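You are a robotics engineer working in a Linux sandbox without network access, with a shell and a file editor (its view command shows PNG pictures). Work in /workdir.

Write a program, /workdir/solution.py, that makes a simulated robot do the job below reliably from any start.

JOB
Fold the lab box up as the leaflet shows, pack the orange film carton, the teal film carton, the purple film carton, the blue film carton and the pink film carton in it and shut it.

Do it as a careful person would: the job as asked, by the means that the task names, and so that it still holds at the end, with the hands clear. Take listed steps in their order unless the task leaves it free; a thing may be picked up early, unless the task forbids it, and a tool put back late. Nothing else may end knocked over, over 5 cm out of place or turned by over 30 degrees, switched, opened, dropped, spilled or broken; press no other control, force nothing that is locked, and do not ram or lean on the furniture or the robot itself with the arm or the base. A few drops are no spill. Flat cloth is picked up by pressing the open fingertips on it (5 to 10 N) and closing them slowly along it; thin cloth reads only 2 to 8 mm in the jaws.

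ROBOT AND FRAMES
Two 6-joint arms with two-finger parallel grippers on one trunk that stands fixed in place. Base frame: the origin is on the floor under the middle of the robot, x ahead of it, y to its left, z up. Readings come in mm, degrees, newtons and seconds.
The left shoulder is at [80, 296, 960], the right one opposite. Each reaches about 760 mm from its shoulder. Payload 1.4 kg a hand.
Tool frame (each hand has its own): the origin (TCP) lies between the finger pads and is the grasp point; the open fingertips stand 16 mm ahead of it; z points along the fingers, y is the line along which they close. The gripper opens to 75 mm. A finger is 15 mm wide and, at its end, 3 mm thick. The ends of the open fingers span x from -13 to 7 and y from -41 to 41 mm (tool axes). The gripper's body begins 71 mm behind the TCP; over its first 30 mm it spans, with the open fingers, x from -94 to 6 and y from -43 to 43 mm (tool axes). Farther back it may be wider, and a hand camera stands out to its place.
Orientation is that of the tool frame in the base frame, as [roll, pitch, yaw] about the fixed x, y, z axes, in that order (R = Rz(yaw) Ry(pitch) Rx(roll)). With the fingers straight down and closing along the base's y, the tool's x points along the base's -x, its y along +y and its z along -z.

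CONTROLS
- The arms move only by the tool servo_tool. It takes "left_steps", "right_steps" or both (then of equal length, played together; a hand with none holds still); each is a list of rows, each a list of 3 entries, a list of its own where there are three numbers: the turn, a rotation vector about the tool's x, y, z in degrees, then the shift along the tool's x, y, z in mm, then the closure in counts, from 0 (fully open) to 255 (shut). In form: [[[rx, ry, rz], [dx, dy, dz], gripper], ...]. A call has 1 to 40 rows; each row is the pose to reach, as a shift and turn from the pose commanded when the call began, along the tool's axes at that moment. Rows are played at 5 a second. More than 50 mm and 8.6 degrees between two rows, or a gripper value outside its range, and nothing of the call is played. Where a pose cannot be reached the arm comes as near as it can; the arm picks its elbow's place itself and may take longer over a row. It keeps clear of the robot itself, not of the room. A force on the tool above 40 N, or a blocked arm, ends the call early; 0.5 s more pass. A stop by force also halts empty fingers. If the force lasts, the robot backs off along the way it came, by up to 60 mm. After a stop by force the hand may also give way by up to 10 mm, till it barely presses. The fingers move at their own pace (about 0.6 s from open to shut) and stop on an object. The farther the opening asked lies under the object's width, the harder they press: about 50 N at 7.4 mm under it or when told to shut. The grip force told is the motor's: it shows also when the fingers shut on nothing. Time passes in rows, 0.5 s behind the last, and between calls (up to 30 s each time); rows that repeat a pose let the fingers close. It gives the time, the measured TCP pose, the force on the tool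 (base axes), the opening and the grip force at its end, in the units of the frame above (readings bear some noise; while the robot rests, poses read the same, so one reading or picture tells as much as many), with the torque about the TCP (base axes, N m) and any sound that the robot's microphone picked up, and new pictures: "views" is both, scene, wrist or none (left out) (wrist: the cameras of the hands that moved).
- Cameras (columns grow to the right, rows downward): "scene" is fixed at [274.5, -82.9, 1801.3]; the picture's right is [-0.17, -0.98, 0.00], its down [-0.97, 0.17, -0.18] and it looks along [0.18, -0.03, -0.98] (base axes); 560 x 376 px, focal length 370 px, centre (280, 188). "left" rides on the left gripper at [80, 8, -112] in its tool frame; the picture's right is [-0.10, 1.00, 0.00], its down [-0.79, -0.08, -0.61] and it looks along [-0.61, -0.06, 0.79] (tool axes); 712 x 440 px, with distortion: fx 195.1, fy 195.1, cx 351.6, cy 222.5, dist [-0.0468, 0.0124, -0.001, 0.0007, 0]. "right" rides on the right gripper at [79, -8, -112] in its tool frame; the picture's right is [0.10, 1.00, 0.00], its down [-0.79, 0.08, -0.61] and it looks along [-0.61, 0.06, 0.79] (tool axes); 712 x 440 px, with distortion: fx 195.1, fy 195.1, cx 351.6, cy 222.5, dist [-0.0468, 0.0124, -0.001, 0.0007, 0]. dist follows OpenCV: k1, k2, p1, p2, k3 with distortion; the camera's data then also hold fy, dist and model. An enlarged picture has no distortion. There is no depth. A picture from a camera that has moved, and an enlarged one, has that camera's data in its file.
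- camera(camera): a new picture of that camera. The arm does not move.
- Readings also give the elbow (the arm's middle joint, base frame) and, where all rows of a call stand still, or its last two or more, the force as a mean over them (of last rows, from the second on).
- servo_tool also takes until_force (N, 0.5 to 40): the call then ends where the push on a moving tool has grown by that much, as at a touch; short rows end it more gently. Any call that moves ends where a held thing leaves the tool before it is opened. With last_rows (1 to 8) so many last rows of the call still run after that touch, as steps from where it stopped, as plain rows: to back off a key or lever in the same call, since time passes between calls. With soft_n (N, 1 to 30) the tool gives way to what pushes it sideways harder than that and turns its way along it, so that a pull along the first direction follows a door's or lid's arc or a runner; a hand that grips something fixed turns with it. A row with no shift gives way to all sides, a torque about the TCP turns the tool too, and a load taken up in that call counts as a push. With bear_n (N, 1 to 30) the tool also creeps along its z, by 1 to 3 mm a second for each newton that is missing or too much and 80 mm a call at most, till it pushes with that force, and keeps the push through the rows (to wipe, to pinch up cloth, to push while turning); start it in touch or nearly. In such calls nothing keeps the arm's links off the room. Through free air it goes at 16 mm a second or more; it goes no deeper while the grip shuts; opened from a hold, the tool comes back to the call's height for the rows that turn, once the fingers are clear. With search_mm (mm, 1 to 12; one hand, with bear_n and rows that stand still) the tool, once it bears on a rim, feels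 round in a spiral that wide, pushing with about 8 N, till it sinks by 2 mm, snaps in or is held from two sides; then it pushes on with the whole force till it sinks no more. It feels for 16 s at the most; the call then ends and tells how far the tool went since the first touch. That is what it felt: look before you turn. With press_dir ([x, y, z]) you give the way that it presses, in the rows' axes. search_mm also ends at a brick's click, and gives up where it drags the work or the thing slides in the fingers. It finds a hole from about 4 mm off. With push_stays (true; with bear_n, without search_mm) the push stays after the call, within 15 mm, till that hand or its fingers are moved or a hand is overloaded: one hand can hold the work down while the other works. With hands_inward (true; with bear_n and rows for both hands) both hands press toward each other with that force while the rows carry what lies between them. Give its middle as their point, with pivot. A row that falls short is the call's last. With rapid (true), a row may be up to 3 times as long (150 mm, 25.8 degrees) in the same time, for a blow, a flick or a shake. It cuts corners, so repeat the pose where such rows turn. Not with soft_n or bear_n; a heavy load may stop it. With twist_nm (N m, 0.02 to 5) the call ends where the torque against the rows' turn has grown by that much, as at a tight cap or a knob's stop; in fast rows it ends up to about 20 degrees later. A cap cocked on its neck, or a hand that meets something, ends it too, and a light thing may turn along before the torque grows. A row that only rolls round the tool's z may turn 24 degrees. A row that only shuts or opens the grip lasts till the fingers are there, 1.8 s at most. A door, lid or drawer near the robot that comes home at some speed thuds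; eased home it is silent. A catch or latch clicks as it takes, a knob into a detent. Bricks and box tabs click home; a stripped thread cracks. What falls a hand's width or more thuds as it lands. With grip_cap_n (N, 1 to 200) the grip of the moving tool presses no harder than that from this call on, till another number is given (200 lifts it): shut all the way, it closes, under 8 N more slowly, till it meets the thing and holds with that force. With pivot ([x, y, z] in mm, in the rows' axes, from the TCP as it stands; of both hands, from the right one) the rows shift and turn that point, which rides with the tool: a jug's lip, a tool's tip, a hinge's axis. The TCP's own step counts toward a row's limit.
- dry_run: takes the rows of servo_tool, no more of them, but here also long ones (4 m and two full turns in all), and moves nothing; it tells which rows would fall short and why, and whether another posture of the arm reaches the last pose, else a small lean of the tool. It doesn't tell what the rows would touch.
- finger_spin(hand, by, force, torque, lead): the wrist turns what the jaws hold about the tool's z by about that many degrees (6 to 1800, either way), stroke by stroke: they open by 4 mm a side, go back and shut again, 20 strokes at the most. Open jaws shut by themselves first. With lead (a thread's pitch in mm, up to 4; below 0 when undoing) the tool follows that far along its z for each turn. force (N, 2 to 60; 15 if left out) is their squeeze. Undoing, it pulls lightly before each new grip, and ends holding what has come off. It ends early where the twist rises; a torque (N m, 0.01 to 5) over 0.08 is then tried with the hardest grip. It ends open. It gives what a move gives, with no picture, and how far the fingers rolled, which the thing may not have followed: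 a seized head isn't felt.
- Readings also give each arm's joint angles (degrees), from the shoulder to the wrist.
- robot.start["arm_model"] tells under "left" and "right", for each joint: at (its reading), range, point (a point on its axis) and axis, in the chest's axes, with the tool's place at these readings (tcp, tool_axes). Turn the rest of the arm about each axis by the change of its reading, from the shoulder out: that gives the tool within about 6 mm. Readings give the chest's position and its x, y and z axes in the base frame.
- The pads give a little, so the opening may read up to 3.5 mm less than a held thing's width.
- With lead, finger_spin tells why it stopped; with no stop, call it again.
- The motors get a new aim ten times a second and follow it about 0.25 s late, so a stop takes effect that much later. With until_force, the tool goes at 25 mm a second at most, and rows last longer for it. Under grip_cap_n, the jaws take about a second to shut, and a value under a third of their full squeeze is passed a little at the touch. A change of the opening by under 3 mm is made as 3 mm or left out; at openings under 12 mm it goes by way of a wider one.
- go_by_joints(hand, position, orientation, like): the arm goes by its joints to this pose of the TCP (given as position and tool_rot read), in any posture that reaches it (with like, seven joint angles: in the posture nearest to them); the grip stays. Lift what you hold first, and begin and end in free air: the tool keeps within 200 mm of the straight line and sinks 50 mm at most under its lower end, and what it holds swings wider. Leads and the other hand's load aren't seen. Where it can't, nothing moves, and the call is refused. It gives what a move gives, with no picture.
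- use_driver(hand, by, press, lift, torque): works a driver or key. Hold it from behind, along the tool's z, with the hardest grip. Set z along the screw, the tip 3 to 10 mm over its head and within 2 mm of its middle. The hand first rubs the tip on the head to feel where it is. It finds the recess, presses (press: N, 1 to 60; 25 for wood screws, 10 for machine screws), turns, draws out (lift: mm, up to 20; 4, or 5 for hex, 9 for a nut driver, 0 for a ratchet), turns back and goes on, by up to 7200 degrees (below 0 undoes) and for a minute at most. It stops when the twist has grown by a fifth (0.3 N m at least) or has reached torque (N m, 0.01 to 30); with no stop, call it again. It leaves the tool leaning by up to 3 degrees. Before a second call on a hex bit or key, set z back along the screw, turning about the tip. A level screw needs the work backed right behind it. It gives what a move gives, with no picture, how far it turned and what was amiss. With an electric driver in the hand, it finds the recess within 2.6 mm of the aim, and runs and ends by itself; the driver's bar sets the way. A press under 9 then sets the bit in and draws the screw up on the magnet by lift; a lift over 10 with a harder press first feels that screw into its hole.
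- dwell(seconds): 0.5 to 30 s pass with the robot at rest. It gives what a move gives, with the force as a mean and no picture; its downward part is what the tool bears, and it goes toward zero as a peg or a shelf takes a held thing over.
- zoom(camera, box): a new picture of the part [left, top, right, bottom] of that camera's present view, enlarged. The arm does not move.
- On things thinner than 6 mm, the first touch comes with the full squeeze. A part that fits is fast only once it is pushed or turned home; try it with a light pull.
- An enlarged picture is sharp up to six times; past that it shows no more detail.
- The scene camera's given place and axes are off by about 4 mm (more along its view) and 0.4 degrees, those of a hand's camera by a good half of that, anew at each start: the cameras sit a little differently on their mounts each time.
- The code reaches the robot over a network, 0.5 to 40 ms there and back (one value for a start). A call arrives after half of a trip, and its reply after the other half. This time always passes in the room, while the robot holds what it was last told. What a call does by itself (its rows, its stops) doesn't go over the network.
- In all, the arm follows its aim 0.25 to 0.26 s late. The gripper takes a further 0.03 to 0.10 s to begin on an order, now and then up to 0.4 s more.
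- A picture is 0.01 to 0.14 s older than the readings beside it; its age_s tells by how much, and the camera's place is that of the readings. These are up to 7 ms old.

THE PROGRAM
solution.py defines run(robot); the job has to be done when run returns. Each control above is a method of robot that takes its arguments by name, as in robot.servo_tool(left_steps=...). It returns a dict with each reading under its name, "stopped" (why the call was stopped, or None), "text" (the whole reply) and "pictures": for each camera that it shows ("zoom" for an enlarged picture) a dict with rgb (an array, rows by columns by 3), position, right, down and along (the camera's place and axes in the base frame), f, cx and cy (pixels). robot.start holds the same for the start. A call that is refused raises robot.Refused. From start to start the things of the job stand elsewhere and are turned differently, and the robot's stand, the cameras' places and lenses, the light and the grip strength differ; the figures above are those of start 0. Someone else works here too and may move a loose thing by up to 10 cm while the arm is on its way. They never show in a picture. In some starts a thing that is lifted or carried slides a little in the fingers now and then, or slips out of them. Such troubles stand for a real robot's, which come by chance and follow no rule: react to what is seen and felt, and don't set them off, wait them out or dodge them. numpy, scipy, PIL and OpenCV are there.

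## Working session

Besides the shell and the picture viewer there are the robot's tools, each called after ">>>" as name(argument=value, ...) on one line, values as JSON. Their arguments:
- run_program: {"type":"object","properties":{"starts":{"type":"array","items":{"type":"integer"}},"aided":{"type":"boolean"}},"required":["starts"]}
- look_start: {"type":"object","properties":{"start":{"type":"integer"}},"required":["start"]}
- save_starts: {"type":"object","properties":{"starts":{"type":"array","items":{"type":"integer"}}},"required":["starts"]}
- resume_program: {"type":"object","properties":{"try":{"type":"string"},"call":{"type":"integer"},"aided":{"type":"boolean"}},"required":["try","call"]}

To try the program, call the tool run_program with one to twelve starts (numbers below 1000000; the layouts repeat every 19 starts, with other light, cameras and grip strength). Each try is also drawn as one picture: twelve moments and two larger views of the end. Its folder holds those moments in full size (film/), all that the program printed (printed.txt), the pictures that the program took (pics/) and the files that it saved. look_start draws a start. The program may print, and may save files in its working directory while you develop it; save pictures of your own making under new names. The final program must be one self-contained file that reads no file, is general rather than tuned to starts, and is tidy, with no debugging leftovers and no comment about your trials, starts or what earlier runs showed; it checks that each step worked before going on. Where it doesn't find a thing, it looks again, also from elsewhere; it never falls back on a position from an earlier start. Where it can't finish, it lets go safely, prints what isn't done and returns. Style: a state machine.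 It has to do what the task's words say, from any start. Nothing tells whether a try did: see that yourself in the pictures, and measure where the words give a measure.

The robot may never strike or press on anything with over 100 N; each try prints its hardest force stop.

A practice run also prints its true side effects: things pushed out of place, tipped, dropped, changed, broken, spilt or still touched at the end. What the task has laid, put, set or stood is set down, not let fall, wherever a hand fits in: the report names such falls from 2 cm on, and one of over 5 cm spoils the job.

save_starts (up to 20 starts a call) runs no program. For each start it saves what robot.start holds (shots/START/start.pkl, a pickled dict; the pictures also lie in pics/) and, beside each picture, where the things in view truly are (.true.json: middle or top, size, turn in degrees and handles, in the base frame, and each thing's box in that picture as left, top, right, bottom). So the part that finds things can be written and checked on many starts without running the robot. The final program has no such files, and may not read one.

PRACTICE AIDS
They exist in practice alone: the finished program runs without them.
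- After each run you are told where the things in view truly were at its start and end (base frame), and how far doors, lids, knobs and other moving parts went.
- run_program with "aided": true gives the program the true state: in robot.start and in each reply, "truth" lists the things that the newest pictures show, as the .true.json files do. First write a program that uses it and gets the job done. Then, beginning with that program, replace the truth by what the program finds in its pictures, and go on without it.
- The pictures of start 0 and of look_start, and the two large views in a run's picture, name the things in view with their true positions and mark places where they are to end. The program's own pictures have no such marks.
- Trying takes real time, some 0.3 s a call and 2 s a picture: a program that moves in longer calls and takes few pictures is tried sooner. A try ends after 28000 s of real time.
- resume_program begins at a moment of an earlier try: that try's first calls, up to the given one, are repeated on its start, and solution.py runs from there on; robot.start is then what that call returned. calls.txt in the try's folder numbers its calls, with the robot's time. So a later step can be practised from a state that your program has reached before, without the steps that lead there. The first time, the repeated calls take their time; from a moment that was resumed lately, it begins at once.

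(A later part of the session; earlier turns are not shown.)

>>> run_program(starts=[247,249,250,251,252,253,254,255,256,257,258,259], aided=true)

```text
start 247: the program ran to its end; ended at 1927 s after 879 calls; force stops 1, the hardest at 40 N; side effects: none; picture: runs/142_start247/film.png
truly, at the start (base frame, mm): lab box middle [394.0, 88.0, 741.0], turned 159.0 degrees; orange film carton middle [564.0, 309.0, 754.0], turned -103.0 degrees; lab box inside top [393.0, 86.0, 743.0], turned 159.0 degrees; teal film carton middle [631.0, 189.0, 754.0], turned -91.0 degrees; purple film carton middle [604.0, 58.0, 754.0], turned 5.0 degrees; blue film carton middle [562.0, -58.0, 758.0], turned 20.0 degrees; pink film carton middle [727.0, -180.0, 758.0], turned 44.0 degrees; lab box right side middle [296.0, 126.0, 741.0], turned to -0.0 degrees (shut 90.0, open 0.0); lab box right front ear middle [333.0, 222.0, 741.0], turned to -0.0 degrees (shut 90.0, open 0.0); lab box right back ear middle [259.0, 33.0, 741.0], turned to 0.0 degrees (shut 90.0, open 0.0); lab box front wall middle [431.0, 182.0, 741.0], turned to -0.0 degrees (shut 90.0, open 0.0); lab box wall top middle [441.0, 207.0, 741.0], turned to -0.0 degrees (shut 90.0, open 0.0); lab box inner wall middle [450.0, 232.0, 741.0], turned to 0.0 degrees (shut 90.0, open 0.0); lab box back wall middle [357.0, -6.0, 741.0], turned to -0.0 degrees (shut 90.0, open 0.0); lab box left side middle [493.0, 49.0, 741.0], turned to -0.0 degrees (shut 90.0, open 0.0); lab box right lid wing middle [233.0, -63.0, 741.0], turned to 0.0 degrees (shut 90.0, open 0.0)
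truly, at the end (base frame, mm): lab box middle [345.0, 23.0, 741.0], turned -177.0 degrees; lab box inside top [345.0, 21.0, 743.0], turned -177.0 degrees; lab box wall top middle [341.0, 96.0, 789.0], turned to 91.8 degrees (shut 90.0, open 0.0); lab box front wall middle [341.0, 99.0, 766.0], turned to 89.4 degrees (shut 90.0, open 0.0); lab box inner wall middle [341.0, 92.0, 766.0], turned to 87.3 degrees (shut 90.0, open 0.0); lab box lid flap middle [342.0, 88.0, 770.0], turned to 86.9 degrees (shut 90.0, open 0.0); lab box back wall middle [350.0, -55.0, 766.0], turned to 87.4 degrees (shut 90.0, open 0.0); yellow-dotted cap middle [415.0, 525.0, 746.0], turned 90.0 degrees; lab box left back ear middle [404.0, -48.0, 766.0], turned to 89.7 degrees (shut 90.0, open 0.0); lab box lid middle [346.0, 15.0, 789.0], turned to 92.7 degrees (shut 90.0, open 0.0); lab box right lid wing middle [269.0, 14.0, 771.0], turned to 90.4 degrees (shut 90.0, open 0.0); lab box right side middle [264.0, 18.0, 766.0], turned to 89.6 degrees (shut 90.0, open 0.0); lab box left side middle [427.0, 27.0, 766.0], turned to 89.6 degrees (shut 90.0, open 0.0); green-dotted cap middle [320.0, 585.0, 746.0], turned 90.0 degrees; blue-dotted cap middle [510.0, 525.0, 746.0], turned 90.0 degrees; white-taped lens middle [515.0, 615.0, 776.0], turned -95.0 degrees
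truly, parts that move: lab box right side turns from 90 (shut) to 0 (open) degrees: -0 at the start, -0 to 146.6 on the way, 89.6 at the end; lab box right front ear turns from 90 (shut) to 0 (open) degrees: -0 at the start, -27.9 to 142.1 on the way, 89.6 at the end; lab box right back ear turns from 90 (shut) to 0 (open) degrees: 0 at the start, -27.9 to 144.5 on the way, 89.4 at the end; lab box front wall turns from 90 (shut) to 0 (open) degrees: -0 at the start, -0.1 to 90.5 on the way, 89.4 at the end; lab box wall top turns from 90 (shut) to 0 (open) degrees: -0 at the start, -0.4 to 93.2 on the way, 91.8 at the end; lab box inner wall turns from 90 (shut) to 0 (open) degrees: 0 at the start, 0 to 130.5 on the way, 87.3 at the end; lab box back wall turns from 90 (shut) to 0 (open) degrees: -0 at the start, -0.5 to 90.5 on the way, 87.4 at the end; lab box left side turns from 90 (shut) to 0 (open) degrees: -0 at the start, -0 to 146.6 on the way, 89.6 at the end
The box is folded, packed and shut.

start 249: the program ran to its end; ended at 1999 s after 920 calls; force stops 0; side effects: none; picture: runs/142_start249/film.png
truly, at the start (base frame, mm): lab box middle [422.0, -67.0, 741.0], turned 167.0 degrees; orange film carton middle [570.0, 229.0, 754.0], turned -51.0 degrees; lab box inside top [422.0, -69.0, 743.0], turned 167.0 degrees; teal film carton middle [655.0, 147.0, 754.0], turned 85.0 degrees; purple film carton middle [631.0, 18.0, 754.0], turned 16.0 degrees; blue film carton middle [610.0, -171.0, 758.0], turned -50.0 degrees; pink film carton middle [720.0, -283.0, 758.0], turned -173.0 degrees; green-taped lens middle [415.0, 515.0, 773.0], turned -105.0 degrees; green-dotted cap middle [320.0, 485.0, 746.0], turned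 90.0 degrees; lab box back wall middle [400.0, -165.0, 741.0], turned to -0.0 degrees (shut 90.0, open 0.0); grey lens cup middle [320.0, 575.0, 750.0], turned 90.0 degrees; lab box lid middle [379.0, -258.0, 741.0], turned to 0.0 degrees (shut 90.0, open 0.0); blue-taped lens middle [415.0, 610.0, 769.0], turned -80.0 degrees; lab box right back ear middle [297.0, -141.0, 741.0], turned to 0.0 degrees (shut 90.0, open 0.0); lab box right lid wing middle [285.0, -240.0, 741.0], turned to 0.0 degrees (shut 90.0, open 0.0); yellow-dotted cap middle [415.0, 425.0, 746.0], turned 90.0 degrees
truly, at the end (base frame, mm): lab box middle [347.0, 29.0, 741.0], turned -177.0 degrees; lab box inside top [347.0, 27.0, 743.0], turned -177.0 degrees; yellow-dotted cap middle [415.0, 425.0, 746.0], turned 90.0 degrees; lab box wall top middle [344.0, 102.0, 789.0], turned to 93.2 degrees (shut 90.0, open 0.0); lab box front wall middle [344.0, 106.0, 766.0], turned to 89.4 degrees (shut 90.0, open 0.0); green-dotted cap middle [320.0, 485.0, 746.0], turned 90.0 degrees; lab box inner wall middle [344.0, 98.0, 765.0], turned to 86.0 degrees (shut 90.0, open 0.0); lab box lid flap middle [344.0, 94.0, 764.0], turned to 84.9 degrees (shut 90.0, open 0.0); green-taped lens middle [415.0, 515.0, 773.0], turned -105.0 degrees; blue-dotted cap middle [510.0, 425.0, 746.0], turned 90.0 degrees; lab box back wall middle [351.0, -49.0, 766.0], turned to 87.5 degrees (shut 90.0, open 0.0); lab box lid middle [347.0, 22.0, 787.0], turned to 94.7 degrees (shut 90.0, open 0.0); lab box left back ear middle [405.0, -42.0, 766.0], turned to 89.4 degrees (shut 90.0, open 0.0); lab box right side middle [266.0, 25.0, 766.0], turned to 89.8 degrees (shut 90.0, open 0.0); lab box right lid wing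 middle [270.0, 21.0, 768.0], turned to 89.2 degrees (shut 90.0, open 0.0); white-taped lens middle [515.0, 515.0, 776.0], turned -95.0 degrees
truly, parts that move: lab box back wall turns from 90 (shut) to 0 (open) degrees: -0 at the start, -0.1 to 90.5 on the way, 87.5 at the end; lab box lid turns from 90 (shut) to 0 (open) degrees: 0 at the start, -20.2 to 94.7 on the way, 94.7 at the end; lab box right back ear turns from 90 (shut) to 0 (open) degrees: 0 at the start, -25.3 to 152.6 on the way, 89.4 at the end; lab box right lid wing turns from 90 (shut) to 0 (open) degrees: 0 at the start, 0 to 157.1 on the way, 89.2 at the end; lab box left lid wing turns from 90 (shut) to 0 (open) degrees: 0 at the start, 0 to 158.5 on the way, 93.8 at the end; lab box left back ear turns from 90 (shut) to 0 (open) degrees: 0 at the start, -44.6 to 154.1 on the way, 89.4 at the end; lab box lid flap turns from 90 (shut) to 0 (open) degrees: 0 at the start, 0 to 109.2 on the way, 84.9 at the end; lab box right side turns from 90 (shut) to 0 (open) degrees: 0 at the start, 0 to 145.2 on the way, 89.8 at the end
The box is folded, packed and shut.

start 250: the program ran to its end; ended at 1924 s after 875 calls; force stops 0; side effects: none; picture: runs/142_start250/film.png
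truly, at the start (base frame, mm): lab box middle [376.0, -61.0, 741.0], turned 152.0 degrees; orange film carton middle [604.0, 83.0, 754.0], turned 18.0 degrees; lab box inside top [376.0, -63.0, 743.0], turned 152.0 degrees; teal film carton middle [483.0, 250.0, 754.0], turned 126.0 degrees; purple film carton middle [548.0, -154.0, 754.0], turned 103.0 degrees; blue film carton middle [506.0, -279.0, 758.0], turned -110.0 degrees; pink film carton middle [624.0, -52.0, 758.0], turned 89.0 degrees; lab box back wall middle [329.0, -150.0, 741.0], turned to -0.0 degrees (shut 90.0, open 0.0); lab box lid middle [285.0, -235.0, 741.0], turned to 0.0 degrees (shut 90.0, open 0.0); lab box left back ear middle [423.0, -199.0, 741.0], turned to 0.0 degrees (shut 90.0, open 0.0); lab box left lid wing middle [368.0, -282.0, 741.0], turned to 0.0 degrees (shut 90.0, open 0.0); lab box right back ear middle [236.0, -101.0, 741.0], turned to 0.0 degrees (shut 90.0, open 0.0); lab box right front ear middle [331.0, 79.0, 741.0], turned to -0.0 degrees (shut 90.0, open 0.0); lab box left side middle [470.0, -110.0, 741.0], turned to -0.0 degrees (shut 90.0, open 0.0); lab box right lid wing middle [199.0, -193.0, 741.0], turned to 0.0 degrees (shut 90.0, open 0.0); lab box right side middle [283.0, -12.0, 741.0], turned to 0.0 degrees (shut 90.0, open 0.0)
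truly, at the end (base frame, mm): lab box middle [343.0, 16.0, 741.0], turned -179.0 degrees; lab box inside top [343.0, 14.0, 743.0], turned -179.0 degrees; yellow-dotted cap middle [365.0, 425.0, 746.0], turned 90.0 degrees; lab box wall top middle [341.0, 89.0, 790.0], turned to 84.8 degrees (shut 90.0, open 0.0); blue-dotted cap middle [460.0, 425.0, 746.0], turned 90.0 degrees; green-dotted cap middle [270.0, 485.0, 746.0], turned 90.0 degrees; lab box front wall middle [341.0, 93.0, 766.0], turned to 89.4 degrees (shut 90.0, open 0.0); green-taped lens middle [365.0, 515.0, 773.0], turned -105.0 degrees; lab box right front ear middle [289.0, 88.0, 766.0], turned to 89.6 degrees (shut 90.0, open 0.0); lab box inner wall middle [341.0, 86.0, 766.0], turned to 94.3 degrees (shut 90.0, open 0.0); lab box back wall middle [344.0, -62.0, 766.0], turned to 87.9 degrees (shut 90.0, open 0.0); white-taped lens middle [465.0, 515.0, 776.0], turned -95.0 degrees; lab box left back ear middle [399.0, -56.0, 766.0], turned to 90.0 degrees (shut 90.0, open 0.0); lab box lid middle [343.0, 9.0, 786.0], turned to 94.7 degrees (shut 90.0, open 0.0); lab box right side middle [261.0, 14.0, 766.0], turned to 89.6 degrees (shut 90.0, open 0.0); lab box right lid wing middle [266.0, 10.0, 768.0], turned to 89.2 degrees (shut 90.0, open 0.0)
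truly, parts that move: lab box back wall turns from 90 (shut) to 0 (open) degrees: -0 at the start, -0.7 to 90.5 on the way, 87.9 at the end; lab box lid turns from 90 (shut) to 0 (open) degrees: 0 at the start, -23.7 to 94.7 on the way, 94.7 at the end; lab box left back ear turns from 90 (shut) to 0 (open) degrees: 0 at the start, -33.5 to 154.5 on the way, 90 at the end; lab box left lid wing turns from 90 (shut) to 0 (open) degrees: 0 at the start, 0 to 160.3 on the way, 94.7 at the end; lab box right back ear turns from 90 (shut) to 0 (open) degrees: 0 at the start, -23 to 151.4 on the way, 90 at the end; lab box right front ear turns from 90 (shut) to 0 (open) degrees: -0 at the start, -23 to 148.1 on the way, 89.6 at the end; lab box left side turns from 90 (shut) to 0 (open) degrees: -0 at the start, -0 to 148.2 on the way, 89.2 at the end; lab box right lid wing turns from 90 (shut) to 0 (open) degrees: 0 at the start, 0 to 154.9 on the way, 89.2 at the end
The box is folded, packed and shut.

start 251: the program ran to its end; ended at 1963 s after 894 calls; force stops 1, the hardest at 40 N; side effects: none; picture: runs/142_start251/film.png
truly, at the start (base frame, mm): lab box middle [332.0, 152.0, 741.0], turned -179.0 degrees; orange film carton middle [531.0, 88.0, 754.0], turned 21.0 degrees; lab box inside top [332.0, 151.0, 743.0], turned -179.0 degrees; teal film carton middle [627.0, 211.0, 754.0], turned -11.0 degrees; purple film carton middle [522.0, 15.0, 754.0], turned -11.0 degrees; blue film carton middle [504.0, -87.0, 758.0], turned -10.0 degrees; pink film carton middle [524.0, -215.0, 758.0], turned 40.0 degrees; lab box left side middle [437.0, 154.0, 741.0], turned to -0.0 degrees (shut 90.0, open 0.0); lab box front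 wall middle [330.0, 253.0, 741.0], turned to -0.0 degrees (shut 90.0, open 0.0); lab box wall top middle [330.0, 281.0, 741.0], turned to -0.0 degrees (shut 90.0, open 0.0); lab box left front ear middle [436.0, 256.0, 741.0], turned to -0.0 degrees (shut 90.0, open 0.0); lab box back wall middle [333.0, 52.0, 741.0], turned to -0.0 degrees (shut 90.0, open 0.0); lab box right side middle [226.0, 151.0, 741.0], turned to -0.0 degrees (shut 90.0, open 0.0); lab box inner wall middle [330.0, 308.0, 741.0], turned to 0.0 degrees (shut 90.0, open 0.0); lab box left back ear middle [438.0, 54.0, 741.0], turned to 0.0 degrees (shut 90.0, open 0.0); lab box right front ear middle [225.0, 254.0, 741.0], turned to -0.0 degrees (shut 90.0, open 0.0)
truly, at the end (base frame, mm): lab box middle [347.0, 23.0, 741.0], turned -180.0 degrees; lab box inside top [347.0, 21.0, 743.0], turned -180.0 degrees; lab box wall top middle [346.0, 96.0, 789.0], turned to 93.4 degrees (shut 90.0, open 0.0); yellow-dotted cap middle [315.0, 475.0, 746.0], turned 90.0 degrees; lab box front wall middle [346.0, 100.0, 766.0], turned to 89.4 degrees (shut 90.0, open 0.0); lab box right front ear middle [294.0, 96.0, 766.0], turned to 89.6 degrees (shut 90.0, open 0.0); lab box inner wall middle [346.0, 92.0, 765.0], turned to 85.8 degrees (shut 90.0, open 0.0); blue-dotted cap middle [410.0, 475.0, 746.0], turned 90.0 degrees; lab box back wall middle [347.0, -55.0, 766.0], turned to 87.6 degrees (shut 90.0, open 0.0); green-taped lens middle [315.0, 565.0, 773.0], turned -105.0 degrees; lab box left back ear middle [402.0, -50.0, 766.0], turned to 89.4 degrees (shut 90.0, open 0.0); green-dotted cap middle [220.0, 535.0, 746.0], turned 90.0 degrees; lab box lid middle [347.0, 16.0, 786.0], turned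 to 95.1 degrees (shut 90.0, open 0.0); white-taped lens middle [415.0, 565.0, 776.0], turned -95.0 degrees; lab box right side middle [265.0, 22.0, 766.0], turned to 89.7 degrees (shut 90.0, open 0.0); lab box right lid wing middle [270.0, 17.0, 768.0], turned to 89.7 degrees (shut 90.0, open 0.0)
truly, parts that move: lab box left side turns from 90 (shut) to 0 (open) degrees: -0 at the start, -0 to 149.8 on the way, 89.8 at the end; lab box front wall turns from 90 (shut) to 0 (open) degrees: -0 at the start, -0.1 to 90.6 on the way, 89.4 at the end; lab box wall top turns from 90 (shut) to 0 (open) degrees: -0 at the start, -0.4 to 95 on the way, 93.4 at the end; lab box left front ear turns from 90 (shut) to 0 (open) degrees: -0 at the start, -40.4 to 140.9 on the way, 89.6 at the end; lab box back wall turns from 90 (shut) to 0 (open) degrees: -0 at the start, -1.1 to 90.5 on the way, 87.6 at the end; lab box right side turns from 90 (shut) to 0 (open) degrees: -0 at the start, -0 to 145.4 on the way, 89.7 at the end; lab box inner wall turns from 90 (shut) to 0 (open) degrees: 0 at the start, 0 to 131.6 on the way, 85.8 at the end; lab box left back ear turns from 90 (shut) to 0 (open) degrees: 0 at the start, -40.3 to 153.4 on the way, 89.4 at the end
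The box is folded, packed and shut.

start 252: the program ran to its end; ended at 1997 s after 902 calls; force stops 0; side effects: none; picture: runs/142_start252/film.png
truly, at the start (base frame, mm): lab box middle [328.0, 95.0, 741.0], turned 176.0 degrees; orange film carton middle [562.0, 38.0, 754.0], turned 94.0 degrees; lab box inside top [328.0, 93.0, 743.0], turned 176.0 degrees; teal film carton middle [519.0, -58.0, 754.0], turned 64.0 degrees; purple film carton middle [525.0, 155.0, 754.0], turned 114.0 degrees; blue film carton middle [514.0, -152.0, 758.0], turned -91.0 degrees; pink film carton middle [354.0, -290.0, 758.0], turned -5.0 degrees; lab box lid middle [314.0, -101.0, 741.0], turned to 0.0 degrees (shut 90.0, open 0.0); lab box lid flap middle [307.0, -191.0, 741.0], turned to 0.0 degrees (shut 90.0, open 0.0); lab box right lid wing middle [218.0, -97.0, 741.0], turned to 0.0 degrees (shut 90.0, open 0.0); lab box left lid wing middle [409.0, -111.0, 741.0], turned to 0.0 degrees (shut 90.0, open 0.0); lab box back wall middle [321.0, -6.0, 741.0], turned to -0.0 degrees (shut 90.0, open 0.0); lab box front wall middle [336.0, 196.0, 741.0], turned to -0.0 degrees (shut 90.0, open 0.0); lab box wall top middle [338.0, 223.0, 741.0], turned to -0.0 degrees (shut 90.0, open 0.0); lab box right front ear middle [231.0, 205.0, 741.0], turned to -0.0 degrees (shut 90.0, open 0.0); lab box right side middle [223.0, 103.0, 741.0], turned to -0.0 degrees (shut 90.0, open 0.0)
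truly, at the end (base frame, mm): lab box middle [353.0, 14.0, 741.0], turned 178.0 degrees; lab box inside top [353.0, 12.0, 743.0], turned 178.0 degrees; yellow-dotted cap middle [315.0, 425.0, 746.0], turned 90.0 degrees; blue-dotted cap middle [410.0, 425.0, 746.0], turned 90.0 degrees; lab box wall top middle [355.0, 88.0, 789.0], turned to 93.2 degrees (shut 90.0, open 0.0); green-taped lens middle [315.0, 515.0, 773.0], turned -105.0 degrees; lab box right front ear middle [303.0, 89.0, 766.0], turned to 89.6 degrees (shut 90.0, open 0.0); lab box front wall middle [356.0, 91.0, 766.0], turned to 89.4 degrees (shut 90.0, open 0.0); lab box inner wall middle [355.0, 84.0, 765.0], turned to 86.0 degrees (shut 90.0, open 0.0); green-dotted cap middle [220.0, 485.0, 746.0], turned 90.0 degrees; white-taped lens middle [415.0, 515.0, 776.0], turned -95.0 degrees; lab box back wall middle [351.0, -63.0, 766.0], turned to 87.5 degrees (shut 90.0, open 0.0); lab box left back ear middle [406.0, -61.0, 766.0], turned to 89.4 degrees (shut 90.0, open 0.0); lab box lid middle [353.0, 7.0, 787.0], turned to 94.7 degrees (shut 90.0, open 0.0); lab box right side middle [272.0, 16.0, 766.0], turned to 89.7 degrees (shut 90.0, open 0.0); lab box right lid wing middle [276.0, 12.0, 768.0], turned to 90.1 degrees (shut 90.0, open 0.0)
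truly, parts that move: lab box lid turns from 90 (shut) to 0 (open) degrees: 0 at the start, -21.6 to 94.7 on the way, 94.7 at the end; lab box lid flap turns from 90 (shut) to 0 (open) degrees: 0 at the start, 0 to 107.6 on the way, 84.9 at the end; lab box right lid wing turns from 90 (shut) to 0 (open) degrees: 0 at the start, 0 to 156.3 on the way, 90.1 at the end; lab box left lid wing turns from 90 (shut) to 0 (open) degrees: 0 at the start, 0 to 154.8 on the way, 91.7 at the end; lab box back wall turns from 90 (shut) to 0 (open) degrees: -0 at the start, -0.1 to 90.5 on the way, 87.5 at the end; lab box front wall turns from 90 (shut) to 0 (open) degrees: -0 at the start, -0.1 to 90.6 on the way, 89.4 at the end; lab box wall top turns from 90 (shut) to 0 (open) degrees: -0 at the start, -0.4 to 95 on the way, 93.2 at the end; lab box right front ear turns from 90 (shut) to 0 (open) degrees: -0 at the start, -25.5 to 145 on the way, 89.6 at the end
The box is folded, packed and shut.

start 253: the program ran to its end; ended at 2086 s after 944 calls; force stops 1, the hardest at 40 N; side effects: none; picture: runs/142_start253/film.png
truly, at the start (base frame, mm): lab box middle [313.0, 24.0, 741.0], turned 175.0 degrees; orange film carton middle [551.0, 254.0, 754.0], turned -63.0 degrees; lab box inside top [313.0, 22.0, 743.0], turned 175.0 degrees; teal film carton middle [584.0, 156.0, 754.0], turned 174.0 degrees; purple film carton middle [489.0, 42.0, 754.0], turned 46.0 degrees; blue film carton middle [552.0, -253.0, 758.0], turned 40.0 degrees; pink film carton middle [502.0, -74.0, 758.0], turned 38.0 degrees; lab box back wall middle [305.0, -76.0, 741.0], turned to -0.0 degrees (shut 90.0, open 0.0); lab box lid middle [297.0, -172.0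, 741.0], turned to 0.0 degrees (shut 90.0, open 0.0); lab box left back ear middle [410.0, -84.0, 741.0], turned to 0.0 degrees (shut 90.0, open 0.0); lab box left lid wing middle [392.0, -182.0, 741.0], turned to 0.0 degrees (shut 90.0, open 0.0); lab box right back ear middle [200.0, -67.0, 741.0], turned to 0.0 degrees (shut 90.0, open 0.0); lab box right lid wing middle [202.0, -167.0, 741.0], turned to 0.0 degrees (shut 90.0, open 0.0); lab box lid flap middle [290.0, -262.0, 741.0], turned to 0.0 degrees (shut 90.0, open 0.0); lab box left side middle [418.0, 16.0, 741.0], turned to -0.0 degrees (shut 90.0, open 0.0); lab box wall top middle [323.0, 152.0, 741.0], turned to -0.0 degrees (shut 90.0, open 0.0)
truly, at the end (base frame, mm): lab box middle [349.0, 31.0, 741.0], turned -179.0 degrees; lab box inside top [349.0, 29.0, 743.0], turned -179.0 degrees; blue-dotted cap middle [410.0, 425.0, 746.0], turned 90.0 degrees; lab box wall top middle [348.0, 104.0, 789.0], turned to 94.2 degrees (shut 90.0, open 0.0); lab box front wall middle [348.0, 107.0, 766.0], turned to 89.4 degrees (shut 90.0, open 0.0); lab box inner wall middle [348.0, 100.0, 765.0], turned to 85.0 degrees (shut 90.0, open 0.0); green-taped lens middle [315.0, 515.0, 773.0], turned -105.0 degrees; lab box lid flap middle [348.0, 96.0, 763.0], turned to 84.5 degrees (shut 90.0, open 0.0); green-dotted cap middle [220.0, 485.0, 746.0], turned 90.0 degrees; white-taped lens middle [415.0, 515.0, 776.0], turned -95.0 degrees; lab box back wall middle [350.0, -47.0, 766.0], turned to 87.6 degrees (shut 90.0, open 0.0); lab box lid middle [349.0, 24.0, 786.0], turned to 95.1 degrees (shut 90.0, open 0.0); lab box left back ear middle [404.0, -42.0, 766.0], turned to 89.4 degrees (shut 90.0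, open 0.0); lab box right side middle [267.0, 30.0, 766.0], turned to 89.7 degrees (shut 90.0, open 0.0); lab box right lid wing middle [272.0, 25.0, 768.0], turned to 89.9 degrees (shut 90.0, open 0.0); lab box left side middle [431.0, 31.0, 766.0], turned to 89.7 degrees (shut 90.0, open 0.0)
truly, parts that move: lab box back wall turns from 90 (shut) to 0 (open) degrees: -0 at the start, -0.1 to 90.5 on the way, 87.6 at the end; lab box lid turns from 90 (shut) to 0 (open) degrees: 0 at the start, -13.6 to 95.1 on the way, 95.1 at the end; lab box left back ear turns from 90 (shut) to 0 (open) degrees: 0 at the start, -27.9 to 154.3 on the way, 89.4 at the end; lab box left lid wing turns from 90 (shut) to 0 (open) degrees: 0 at the start, 0 to 164.2 on the way, 97.5 at the end; lab box right back ear turns from 90 (shut) to 0 (open) degrees: 0 at the start, -12 to 152.5 on the way, 89.4 at the end; lab box right lid wing turns from 90 (shut) to 0 (open) degrees: 0 at the start, 0 to 151.1 on the way, 89.9 at the end; lab box lid flap turns from 90 (shut) to 0 (open) degrees: 0 at the start, 0 to 108.6 on the way, 84.5 at the end; lab box left side turns from 90 (shut) to 0 (open) degrees: -0 at the start, -0 to 146.6 on the way, 89.7 at the end
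The box is folded, packed and shut.

start 254: the program ran to its end; ended at 1928 s after 878 calls; force stops 0; side effects: none; picture: runs/142_start254/film.png
truly, at the start (base frame, mm): lab box middle [327.0, 110.0, 741.0], turned -168.0 degrees; orange film carton middle [584.0, 394.0, 754.0], turned 154.0 degrees; lab box inside top [327.0, 109.0, 743.0], turned -168.0 degrees; teal film carton middle [626.0, 60.0, 754.0], turned -79.0 degrees; purple film carton middle [541.0, 175.0, 754.0], turned 90.0 degrees; blue film carton middle [546.0, 17.0, 758.0], turned -84.0 degrees; pink film carton middle [519.0, 98.0, 758.0], turned 169.0 degrees; lab box wall top middle [299.0, 236.0, 741.0], turned to -0.0 degrees (shut 90.0, open 0.0); lab box inner wall middle [293.0, 262.0, 741.0], turned to 0.0 degrees (shut 90.0, open 0.0); lab box front wall middle [305.0, 209.0, 741.0], turned to -0.0 degrees (shut 90.0, open 0.0); lab box left front ear middle [408.0, 233.0, 741.0], turned to -0.0 degrees (shut 90.0, open 0.0); lab box right front ear middle [202.0, 188.0, 741.0], turned to -0.0 degrees (shut 90.0, open 0.0); lab box left side middle [430.0, 133.0, 741.0], turned to 0.0 degrees (shut 90.0, open 0.0); lab box right side middle [223.0, 88.0, 741.0], turned to 0.0 degrees (shut 90.0, open 0.0); lab box lid flap middle [389.0, -170.0, 741.0], turned to 0.0 degrees (shut 90.0, open 0.0); lab box back wall middle [348.0, 12.0, 741.0], turned to -0.0 degrees (shut 90.0, open 0.0)
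truly, at the end (base frame, mm): lab box middle [347.0, 22.0, 741.0], turned -179.0 degrees; lab box inside top [347.0, 21.0, 743.0], turned -179.0 degrees; lab box wall top middle [346.0, 96.0, 789.0], turned to 93.1 degrees (shut 90.0, open 0.0); lab box front wall middle [346.0, 99.0, 766.0], turned to 89.4 degrees (shut 90.0, open 0.0); lab box inner wall middle [346.0, 92.0, 765.0], turned to 86.0 degrees (shut 90.0, open 0.0); lab box lid flap middle [346.0, 87.0, 768.0], turned to 86.1 degrees (shut 90.0, open 0.0); lab box back wall middle [349.0, -55.0, 766.0], turned to 87.4 degrees (shut 90.0, open 0.0); lab box left back ear middle [403.0, -50.0, 765.0], turned to 89.4 degrees (shut 90.0, open 0.0); lab box lid middle [348.0, 15.0, 788.0], turned to 93.5 degrees (shut 90.0, open 0.0); lab box right side middle [266.0, 21.0, 766.0], turned to 89.8 degrees (shut 90.0, open 0.0); lab box right lid wing middle [270.0, 17.0, 770.0], turned to 89.2 degrees (shut 90.0, open 0.0); yellow-dotted cap middle [365.0, 575.0, 746.0], turned 90.0 degrees; lab box left lid wing middle [424.0, 19.0, 770.0], turned to 92.6 degrees (shut 90.0, open 0.0); lab box left side middle [429.0, 24.0, 766.0], turned to 89.9 degrees (shut 90.0, open 0.0); blue-dotted cap middle [460.0, 575.0, 746.0], turned 90.0 degrees; green-dotted cap middle [270.0, 635.0, 746.0], turned 90.0 degrees
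truly, parts that move: lab box wall top turns from 90 (shut) to 0 (open) degrees: -0 at the start, -0.5 to 95 on the way, 93.1 at the end; lab box inner wall turns from 90 (shut) to 0 (open) degrees: 0 at the start, 0 to 138.8 on the way, 86 at the end; lab box front wall turns from 90 (shut) to 0 (open) degrees: -0 at the start, -0.1 to 90.6 on the way, 89.4 at the end; lab box left front ear turns from 90 (shut) to 0 (open) degrees: -0 at the start, -45.7 to 141.6 on the way, 89.6 at the end; lab box right front ear turns from 90 (shut) to 0 (open) degrees: -0 at the start, -24.6 to 143.7 on the way, 89.6 at the end; lab box left side turns from 90 (shut) to 0 (open) degrees: 0 at the start, 0 to 151 on the way, 89.9 at the end; lab box right side turns from 90 (shut) to 0 (open) degrees: 0 at the start, 0 to 144.9 on the way, 89.8 at the end; lab box lid flap turns from 90 (shut) to 0 (open) degrees: 0 at the start, 0 to 112.4 on the way, 86.1 at the end
The box is folded, packed and shut.

start 255: the program ran to its end; ended at 1947 s after 889 calls; force stops 0; side effects: none; picture: runs/142_start255/film.png
truly, at the start (base frame, mm): lab box middle [332.0, 26.0, 741.0], turned 173.0 degrees; orange film carton middle [370.0, 309.0, 754.0], turned 34.0 degrees; lab box inside top [331.0, 25.0, 743.0], turned 173.0 degrees; teal film carton middle [511.0, 356.0, 754.0], turned -177.0 degrees; purple film carton middle [538.0, 54.0, 754.0], turned -69.0 degrees; blue film carton middle [502.0, -155.0, 758.0], turned -170.0 degrees; pink film carton middle [510.0, -221.0, 758.0], turned 180.0 degrees; lab box inner wall middle [352.0, 180.0, 741.0], turned to 0.0 degrees (shut 90.0, open 0.0); lab box wall top middle [348.0, 154.0, 741.0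], turned to -0.0 degrees (shut 90.0, open 0.0); lab box front wall middle [345.0, 126.0, 741.0], turned to -0.0 degrees (shut 90.0, open 0.0); lab box right front ear middle [240.0, 142.0, 741.0], turned to -0.0 degrees (shut 90.0, open 0.0); lab box left front ear middle [449.0, 115.0, 741.0], turned to -0.0 degrees (shut 90.0, open 0.0); lab box right side middle [227.0, 40.0, 741.0], turned to -0.0 degrees (shut 90.0, open 0.0); lab box lid flap middle [295.0, -258.0, 741.0], turned to 0.0 degrees (shut 90.0, open 0.0); lab box left side middle [436.0, 13.0, 741.0], turned to -0.0 degrees (shut 90.0, open 0.0); yellow-dotted cap middle [315.0, 525.0, 746.0], turned 90.0 degrees
truly, at the end (base frame, mm): lab box middle [346.0, 25.0, 741.0], turned -178.0 degrees; lab box inside top [346.0, 23.0, 743.0], turned -178.0 degrees; lab box wall top middle [344.0, 98.0, 789.0], turned to 93.3 degrees (shut 90.0, open 0.0); lab box front wall middle [344.0, 102.0, 766.0], turned to 89.4 degrees (shut 90.0, open 0.0); lab box inner wall middle [344.0, 94.0, 765.0], turned to 85.9 degrees (shut 90.0, open 0.0); yellow-dotted cap middle [315.0, 525.0, 746.0], turned 90.0 degrees; lab box back wall middle [348.0, -53.0, 766.0], turned to 87.5 degrees (shut 90.0, open 0.0); blue-dotted cap middle [410.0, 525.0, 746.0], turned 90.0 degrees; lab box left back ear middle [403.0, -47.0, 766.0], turned to 89.4 degrees (shut 90.0, open 0.0); lab box lid middle [346.0, 18.0, 787.0], turned to 94.3 degrees (shut 90.0, open 0.0); lab box right side middle [264.0, 23.0, 766.0], turned to 89.8 degrees (shut 90.0, open 0.0); lab box right lid wing middle [269.0, 18.0, 769.0], turned to 89.8 degrees (shut 90.0, open 0.0); lab box left side middle [428.0, 27.0, 766.0], turned to 89.7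 degrees (shut 90.0, open 0.0); green-taped lens middle [315.0, 615.0, 773.0], turned -105.0 degrees; green-dotted cap middle [220.0, 585.0, 746.0], turned 90.0 degrees; white-taped lens middle [415.0, 615.0, 776.0], turned -95.0 degrees
truly, parts that move: lab box inner wall turns from 90 (shut) to 0 (open) degrees: 0 at the start, 0 to 124.8 on the way, 85.9 at the end; lab box wall top turns from 90 (shut) to 0 (open) degrees: -0 at the start, -0.2 to 95 on the way, 93.3 at the end; lab box front wall turns from 90 (shut) to 0 (open) degrees: -0 at the start, -0.1 to 90.6 on the way, 89.4 at the end; lab box right front ear turns from 90 (shut) to 0 (open) degrees: -0 at the start, -27.9 to 145.4 on the way, 89.6 at the end; lab box left front ear turns from 90 (shut) to 0 (open) degrees: -0 at the start, -27.9 to 137.2 on the way, 89.6 at the end; lab box right side turns from 90 (shut) to 0 (open) degrees: -0 at the start, -0 to 146.5 on the way, 89.8 at the end; lab box lid flap turns from 90 (shut) to 0 (open) degrees: 0 at the start, 0 to 110.8 on the way, 85.3 at the end; lab box left side turns from 90 (shut) to 0 (open) degrees: -0 at the start, -0 to 146.7 on the way, 89.7 at the end
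The box is folded, packed and shut.

start 256: the program ran to its end; ended at 1923 s after 862 calls; force stops 1, the hardest at 40 N; side effects: none; picture: runs/142_start256/film.png
truly, at the start (base frame, mm): lab box middle [292.0, -72.0, 741.0], turned 142.0 degrees; orange film carton middle [465.0, 285.0, 754.0], turned -122.0 degrees; lab box inside top [291.0, -74.0, 743.0], turned 142.0 degrees; teal film carton middle [530.0, 82.0, 754.0], turned -98.0 degrees; purple film carton middle [446.0, 164.0, 754.0], turned 44.0 degrees; blue film carton middle [499.0, -98.0, 758.0], turned 1.0 degrees; pink film carton middle [461.0, -169.0, 758.0], turned 158.0 degrees; lab box inner wall middle [389.0, 49.0, 741.0], turned to -0.0 degrees (shut 90.0, open 0.0); lab box right front ear middle [273.0, 73.0, 741.0], turned to -0.0 degrees (shut 90.0, open 0.0); lab box wall top middle [372.0, 28.0, 741.0], turned to -0.0 degrees (shut 90.0, open 0.0); lab box front wall middle [355.0, 7.0, 741.0], turned to -0.0 degrees (shut 90.0, open 0.0); blue-dotted cap middle [410.0, 425.0, 746.0], turned 90.0 degrees; yellow-dotted cap middle [315.0, 425.0, 746.0], turned 90.0 degrees; lab box left lid wing middle [244.0, -288.0, 741.0], turned to 0.0 degrees (shut 90.0, open 0.0); lab box left front ear middle [439.0, -57.0, 741.0], turned to -0.0 degrees (shut 90.0, open 0.0); lab box right side middle [210.0, -7.0, 741.0], turned to 0.0 degrees (shut 90.0, open 0.0)
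truly, at the end (base frame, mm): lab box middle [345.0, 24.0, 741.0], turned -179.0 degrees; lab box inside top [345.0, 22.0, 743.0], turned -179.0 degrees; yellow-dotted cap middle [315.0, 425.0, 746.0], turned 90.0 degrees; blue-dotted cap middle [410.0, 425.0, 746.0], turned 90.0 degrees; lab box wall top middle [344.0, 97.0, 789.0], turned to 93.3 degrees (shut 90.0, open 0.0); lab box front wall middle [344.0, 100.0, 766.0], turned to 89.4 degrees (shut 90.0, open 0.0); lab box right front ear middle [292.0, 96.0, 766.0], turned to 89.6 degrees (shut 90.0, open 0.0); lab box inner wall middle [344.0, 93.0, 765.0], turned to 85.8 degrees (shut 90.0, open 0.0); green-taped lens middle [315.0, 515.0, 773.0], turned -105.0 degrees; white-taped lens middle [415.0, 515.0, 776.0], turned -95.0 degrees; lab box back wall middle [346.0, -54.0, 766.0], turned to 87.4 degrees (shut 90.0, open 0.0); lab box left back ear middle [401.0, -49.0, 766.0], turned to 89.4 degrees (shut 90.0, open 0.0); lab box lid middle [345.0, 16.0, 788.0], turned to 93.8 degrees (shut 90.0, open 0.0); lab box right side middle [264.0, 22.0, 766.0], turned to 89.7 degrees (shut 90.0, open 0.0); lab box right lid wing middle [268.0, 18.0, 770.0], turned to 89.4 degrees (shut 90.0, open 0.0); lab box left side middle [427.0, 25.0, 766.0], turned to 89.7 degrees (shut 90.0, open 0.0)
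truly, parts that move: lab box inner wall turns from 90 (shut) to 0 (open) degrees: -0 at the start, -0 to 133.8 on the way, 85.8 at the end; lab box right front ear turns from 90 (shut) to 0 (open) degrees: -0 at the start, -27.1 to 146.4 on the way, 89.6 at the end; lab box wall top turns from 90 (shut) to 0 (open) degrees: -0 at the start, -0.4 to 95 on the way, 93.3 at the end; lab box front wall turns from 90 (shut) to 0 (open) degrees: -0 at the start, -0.1 to 90.6 on the way, 89.4 at the end; lab box left lid wing turns from 90 (shut) to 0 (open) degrees: 0 at the start, 0 to 153.6 on the way, 91 at the end; lab box left front ear turns from 90 (shut) to 0 (open) degrees: -0 at the start, -27.9 to 143.9 on the way, 89.6 at the end; lab box right side turns from 90 (shut) to 0 (open) degrees: 0 at the start, 0 to 145.8 on the way, 89.7 at the end; lab box left back ear turns from 90 (shut) to 0 (open) degrees: 0 at the start, -27.9 to 153.3 on the way, 89.4 at the end
The box is folded, packed and shut.

start 257: the program ran to its end; ended at 2047 s after 931 calls; force stops 0; side effects: none; picture: runs/142_start257/film.png
truly, at the start (base frame, mm): lab box middle [353.0, 98.0, 741.0], turned 151.0 degrees; orange film carton middle [599.0, 272.0, 754.0], turned -149.0 degrees; lab box inside top [352.0, 96.0, 743.0], turned 151.0 degrees; teal film carton middle [549.0, 80.0, 754.0], turned 125.0 degrees; purple film carton middle [490.0, -67.0, 754.0], turned 142.0 degrees; blue film carton middle [481.0, -166.0, 758.0], turned 169.0 degrees; pink film carton middle [554.0, -253.0, 758.0], turned 166.0 degrees; lab box right side middle [261.0, 149.0, 741.0], turned to 0.0 degrees (shut 90.0, open 0.0); lab box left lid wing middle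 [341.0, -123.0, 741.0], turned to 0.0 degrees (shut 90.0, open 0.0); lab box right front ear middle [310.0, 238.0, 741.0], turned to -0.0 degrees (shut 90.0, open 0.0); lab box lid middle [259.0, -74.0, 741.0], turned to 0.0 degrees (shut 90.0, open 0.0); lab box lid flap middle [215.0, -154.0, 741.0], turned to 0.0 degrees (shut 90.0, open 0.0); lab box front wall middle [402.0, 186.0, 741.0], turned to -0.0 degrees (shut 90.0, open 0.0); lab box right back ear middle [212.0, 61.0, 741.0], turned to 0.0 degrees (shut 90.0, open 0.0); lab box wall top middle [415.0, 210.0, 741.0], turned to -0.0 degrees (shut 90.0, open 0.0); lab box left back ear middle [397.0, -41.0, 741.0], turned to 0.0 degrees (shut 90.0, open 0.0)
truly, at the end (base frame, mm): lab box middle [348.0, 16.0, 741.0], turned -178.0 degrees; lab box inside top [348.0, 14.0, 743.0], turned -178.0 degrees; yellow-dotted cap middle [315.0, 475.0, 746.0], turned 90.0 degrees; lab box wall top middle [345.0, 89.0, 789.0], turned to 92.0 degrees (shut 90.0, open 0.0); lab box front wall middle [345.0, 93.0, 766.0], turned to 89.4 degrees (shut 90.0, open 0.0); blue-dotted cap middle [410.0, 475.0, 746.0], turned 90.0 degrees; lab box inner wall middle [345.0, 86.0, 766.0], turned to 87.1 degrees (shut 90.0, open 0.0); lab box back wall middle [351.0, -62.0, 766.0], turned to 87.6 degrees (shut 90.0, open 0.0); green-taped lens middle [315.0, 565.0, 773.0], turned -105.0 degrees; lab box left back ear middle [405.0, -55.0, 766.0], turned to 89.4 degrees (shut 90.0, open 0.0); white-taped lens middle [415.0, 565.0, 776.0], turned -95.0 degrees; lab box lid middle [348.0, 9.0, 786.0], turned to 95.1 degrees (shut 90.0, open 0.0); lab box right side middle [266.0, 13.0, 766.0], turned to 89.7 degrees (shut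 90.0, open 0.0); lab box right lid wing middle [271.0, 8.0, 768.0], turned to 89.9 degrees (shut 90.0, open 0.0); lab box left side middle [429.0, 19.0, 766.0], turned to 89.7 degrees (shut 90.0, open 0.0); white-dotted cap middle [500.0, 610.0, 746.0], turned 90.0 degrees
truly, parts that move: lab box right side turns from 90 (shut) to 0 (open) degrees: 0 at the start, 0 to 145.9 on the way, 89.7 at the end; lab box left lid wing turns from 90 (shut) to 0 (open) degrees: 0 at the start, 0 to 156 on the way, 92.1 at the end; lab box right front ear turns from 90 (shut) to 0 (open) degrees: -0 at the start, -27.2 to 146.6 on the way, 89.6 at the end; lab box lid turns from 90 (shut) to 0 (open) degrees: 0 at the start, -17.3 to 95.1 on the way, 95.1 at the end; lab box lid flap turns from 90 (shut) to 0 (open) degrees: 0 at the start, 0 to 112.5 on the way, 84.6 at the end; lab box front wall turns from 90 (shut) to 0 (open) degrees: -0 at the start, -0.1 to 90.5 on the way, 89.4 at the end; lab box right back ear turns from 90 (shut) to 0 (open) degrees: 0 at the start, -27.2 to 150.9 on the way, 89.4 at the end; lab box wall top turns from 90 (shut) to 0 (open) degrees: -0 at the start, -0.2 to 95 on the way, 92 at the end
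The box is folded, packed and shut.

start 258: the program ran to its end; ended at 2127 s after 972 calls; force stops 0; side effects: none; picture: runs/142_start258/film.png
truly, at the start (base frame, mm): lab box middle [339.0, 134.0, 741.0], turned 163.0 degrees; orange film carton middle [676.0, 296.0, 754.0], turned -43.0 degrees; lab box inside top [338.0, 133.0, 743.0], turned 163.0 degrees; teal film carton middle [559.0, 257.0, 754.0], turned -35.0 degrees; purple film carton middle [563.0, 91.0, 754.0], turned 139.0 degrees; blue film carton middle [486.0, -100.0, 758.0], turned -145.0 degrees; pink film carton middle [454.0, -192.0, 758.0], turned 140.0 degrees; lab box front wall middle [368.0, 231.0, 741.0], turned to -0.0 degrees (shut 90.0, open 0.0); lab box wall top middle [376.0, 257.0, 741.0], turned to -0.0 degrees (shut 90.0, open 0.0); lab box right front ear middle [268.0, 263.0, 741.0], turned to -0.0 degrees (shut 90.0, open 0.0); lab box inner wall middle [384.0, 282.0, 741.0], turned to 0.0 degrees (shut 90.0, open 0.0); lab box right side middle [238.0, 165.0, 741.0], turned to -0.0 degrees (shut 90.0, open 0.0); lab box left front ear middle [470.0, 201.0, 741.0], turned to -0.0 degrees (shut 90.0, open 0.0); lab box left side middle [440.0, 103.0, 741.0], turned to -0.0 degrees (shut 90.0, open 0.0); lab box back wall middle [309.0, 38.0, 741.0], turned to -0.0 degrees (shut 90.0, open 0.0); lab box right back ear middle [208.0, 69.0, 741.0], turned to 0.0 degrees (shut 90.0, open 0.0)
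truly, at the end (base frame, mm): lab box middle [347.0, 14.0, 741.0], turned -178.0 degrees; lab box inside top [347.0, 13.0, 743.0], turned -178.0 degrees; lab box wall top middle [345.0, 88.0, 789.0], turned to 94.8 degrees (shut 90.0, open 0.0); lab box front wall middle [344.0, 91.0, 766.0], turned to 89.4 degrees (shut 90.0, open 0.0); lab box inner wall middle [345.0, 84.0, 765.0], turned to 84.3 degrees (shut 90.0, open 0.0); yellow-dotted cap middle [315.0, 525.0, 746.0], turned 90.0 degrees; lab box back wall middle [350.0, -63.0, 766.0], turned to 87.5 degrees (shut 90.0, open 0.0); blue-dotted cap middle [410.0, 525.0, 746.0], turned 90.0 degrees; lab box left back ear middle [404.0, -57.0, 766.0], turned to 89.4 degrees (shut 90.0, open 0.0); lab box lid middle [347.0, 7.0, 786.0], turned to 95.1 degrees (shut 90.0, open 0.0); lab box right side middle [266.0, 11.0, 766.0], turned to 89.8 degrees (shut 90.0, open 0.0); lab box right lid wing middle [271.0, 7.0, 768.0], turned to 90.6 degrees (shut 90.0, open 0.0); lab box left side middle [429.0, 17.0, 766.0], turned to 89.8 degrees (shut 90.0, open 0.0); green-taped lens middle [315.0, 615.0, 773.0], turned -105.0 degrees; white-taped lens middle [415.0, 615.0, 776.0], turned -95.0 degrees; white-dotted cap middle [500.0, 660.0, 746.0], turned 90.0 degrees
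truly, parts that move: lab box front wall turns from 90 (shut) to 0 (open) degrees: -0 at the start, -0.1 to 90.6 on the way, 89.4 at the end; lab box wall top turns from 90 (shut) to 0 (open) degrees: -0 at the start, -0 to 97.5 on the way, 94.8 at the end; lab box right front ear turns from 90 (shut) to 0 (open) degrees: -0 at the start, -25.2 to 147.6 on the way, 89.6 at the end; lab box inner wall turns from 90 (shut) to 0 (open) degrees: 0 at the start, 0 to 102.8 on the way, 84.3 at the end; lab box right side turns from 90 (shut) to 0 (open) degrees: -0 at the start, -0 to 145.2 on the way, 89.8 at the end; lab box left front ear turns from 90 (shut) to 0 (open) degrees: -0 at the start, -27.9 to 144.3 on the way, 89.6 at the end; lab box left side turns from 90 (shut) to 0 (open) degrees: -0 at the start, -0 to 146.1 on the way, 89.8 at the end; lab box back wall turns from 90 (shut) to 0 (open) degrees: -0 at the start, -1.3 to 90.5 on the way, 87.5 at the end
The box is folded, packed and shut.

start 259: the program ran to its end; ended at 1938 s after 877 calls; force stops 0; side effects: none; picture: runs/142_start259/film.png
truly, at the start (base frame, mm): lab box middle [414.0, -13.0, 741.0], turned 174.0 degrees; orange film carton middle [643.0, 248.0, 754.0], turned 26.0 degrees; lab box inside top [414.0, -14.0, 743.0], turned 174.0 degrees; teal film carton middle [616.0, -1.0, 754.0], turned 43.0 degrees; purple film carton middle [565.0, 201.0, 754.0], turned -82.0 degrees; blue film carton middle [587.0, 91.0, 758.0], turned -44.0 degrees; pink film carton middle [645.0, -114.0, 758.0], turned -165.0 degrees; lab box right front ear middle [321.0, 101.0, 741.0], turned to -0.0 degrees (shut 90.0, open 0.0); lab box inner wall middle [431.0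, 142.0, 741.0], turned to 0.0 degrees (shut 90.0, open 0.0); lab box wall top middle [428.0, 115.0, 741.0], turned to -0.0 degrees (shut 90.0, open 0.0); lab box front wall middle [425.0, 88.0, 741.0], turned to -0.0 degrees (shut 90.0, open 0.0); lab box right back ear middle [298.0, -100.0, 741.0], turned to 0.0 degrees (shut 90.0, open 0.0); lab box right lid wing middle [297.0, -200.0, 741.0], turned to 0.0 degrees (shut 90.0, open 0.0); lab box right side middle [309.0, -1.0, 741.0], turned to 0.0 degrees (shut 90.0, open 0.0); lab box back wall middle [403.0, -113.0, 741.0], turned to -0.0 degrees (shut 90.0, open 0.0); lab box left front ear middle [530.0, 77.0, 741.0], turned to -0.0 degrees (shut 90.0, open 0.0)
truly, at the end (base frame, mm): lab box middle [348.0, 26.0, 741.0], turned -180.0 degrees; lab box inside top [348.0, 24.0, 743.0], turned -180.0 degrees; lab box wall top middle [348.0, 99.0, 789.0], turned to 92.9 degrees (shut 90.0, open 0.0); lab box front wall middle [348.0, 102.0, 766.0], turned to 89.4 degrees (shut 90.0, open 0.0); lab box inner wall middle [348.0, 95.0, 765.0], turned to 86.3 degrees (shut 90.0, open 0.0); yellow-dotted cap middle [415.0, 475.0, 746.0], turned 90.0 degrees; lab box back wall middle [348.0, -52.0, 766.0], turned to 87.6 degrees (shut 90.0, open 0.0); lab box left back ear middle [403.0, -47.0, 766.0], turned to 90.4 degrees (shut 90.0, open 0.0); lab box lid middle [348.0, 18.0, 787.0], turned to 94.7 degrees (shut 90.0, open 0.0); blue-dotted cap middle [510.0, 475.0, 746.0], turned 90.0 degrees; green-taped lens middle [415.0, 565.0, 773.0], turned -105.0 degrees; lab box right side middle [266.0, 25.0, 766.0], turned to 89.7 degrees (shut 90.0, open 0.0); lab box right lid wing middle [271.0, 20.0, 768.0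], turned to 89.6 degrees (shut 90.0, open 0.0); lab box left side middle [430.0, 26.0, 766.0], turned to 89.7 degrees (shut 90.0, open 0.0); white-taped lens middle [515.0, 565.0, 776.0], turned -95.0 degrees; blue-taped lens middle [415.0, 660.0, 769.0], turned -80.0 degrees
truly, parts that move: lab box right front ear turns from 90 (shut) to 0 (open) degrees: -0 at the start, -27.2 to 143.5 on the way, 89.6 at the end; lab box inner wall turns from 90 (shut) to 0 (open) degrees: 0 at the start, 0 to 131.4 on the way, 86.3 at the end; lab box wall top turns from 90 (shut) to 0 (open) degrees: -0 at the start, -0.4 to 93.5 on the way, 92.9 at the end; lab box front wall turns from 90 (shut) to 0 (open) degrees: -0 at the start, -0.1 to 90.6 on the way, 89.4 at the end; lab box right back ear turns from 90 (shut) to 0 (open) degrees: 0 at the start, -27.2 to 150.7 on the way, 89.8 at the end; lab box right lid wing turns from 90 (shut) to 0 (open) degrees: 0 at the start, 0 to 154.8 on the way, 89.6 at the end; lab box right side turns from 90 (shut) to 0 (open) degrees: 0 at the start, 0 to 145.9 on the way, 89.7 at the end; lab box back wall turns from 90 (shut) to 0 (open) degrees: -0 at the start, -1 to 90.5 on the way, 87.6 at the end
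The box is folded, packed and shut.
```

```bash
cd /workdir && ./sm 142 | sed 's/#[a-z]*@[0-9]* //g' | cut -c1-330
```

```text
142_247 pickx2 F40:put>set_jaws TROUBLE@106( put>set_jaws) pickx2 dragx2 click,click:clasp pickx5 putT END@879 lid93 rim92
142_249 pickx6 dragx2 click,click:clasp pickx5 putT ~lid END@920 lid95 rim93
142_250 pickx4 LEFT:roll_front click,click:clasp pickx5 END@875 lid95 rim85
142_251 pickx5 putT F40:stroke click,click:clasp pickx5 END@894 lid95 rim93
142_252 pickx5 LEFT:roll_front click,click:clasp pickx5 END@902 lid95 rim93
142_253 pickx4 no F40:stroke TROUBLE@171( stroke) ~NS ~NS ~FFE ~NFE TROUBLE@454(the tabs do not hold roll_front_wall) click,click:clasp pickx5 END@944 lid95 rim94
142_254 pickx4 drag click,click:clasp pickx6 no END@878 lid94 rim93
142_255 pickx5 click,click:clasp pickx5 END@889 lid94 rim93
142_256 pickx4 F40:stroke ~FSx2 LEFT:roll_front click,click:clasp pickx5 END@862 lid94 rim93
142_257 pickx6 LEFT:roll_front click,click:clasp pickx5 END@931 lid95 rim92
142_258 pickx7 drag putT LEFT:roll_front click,click:press_tabs pickx5 END@972 lid95 rim95
142_259 pickx6 nox2 putT click,click:clasp pickx5 END@877 lid95 rim93
```

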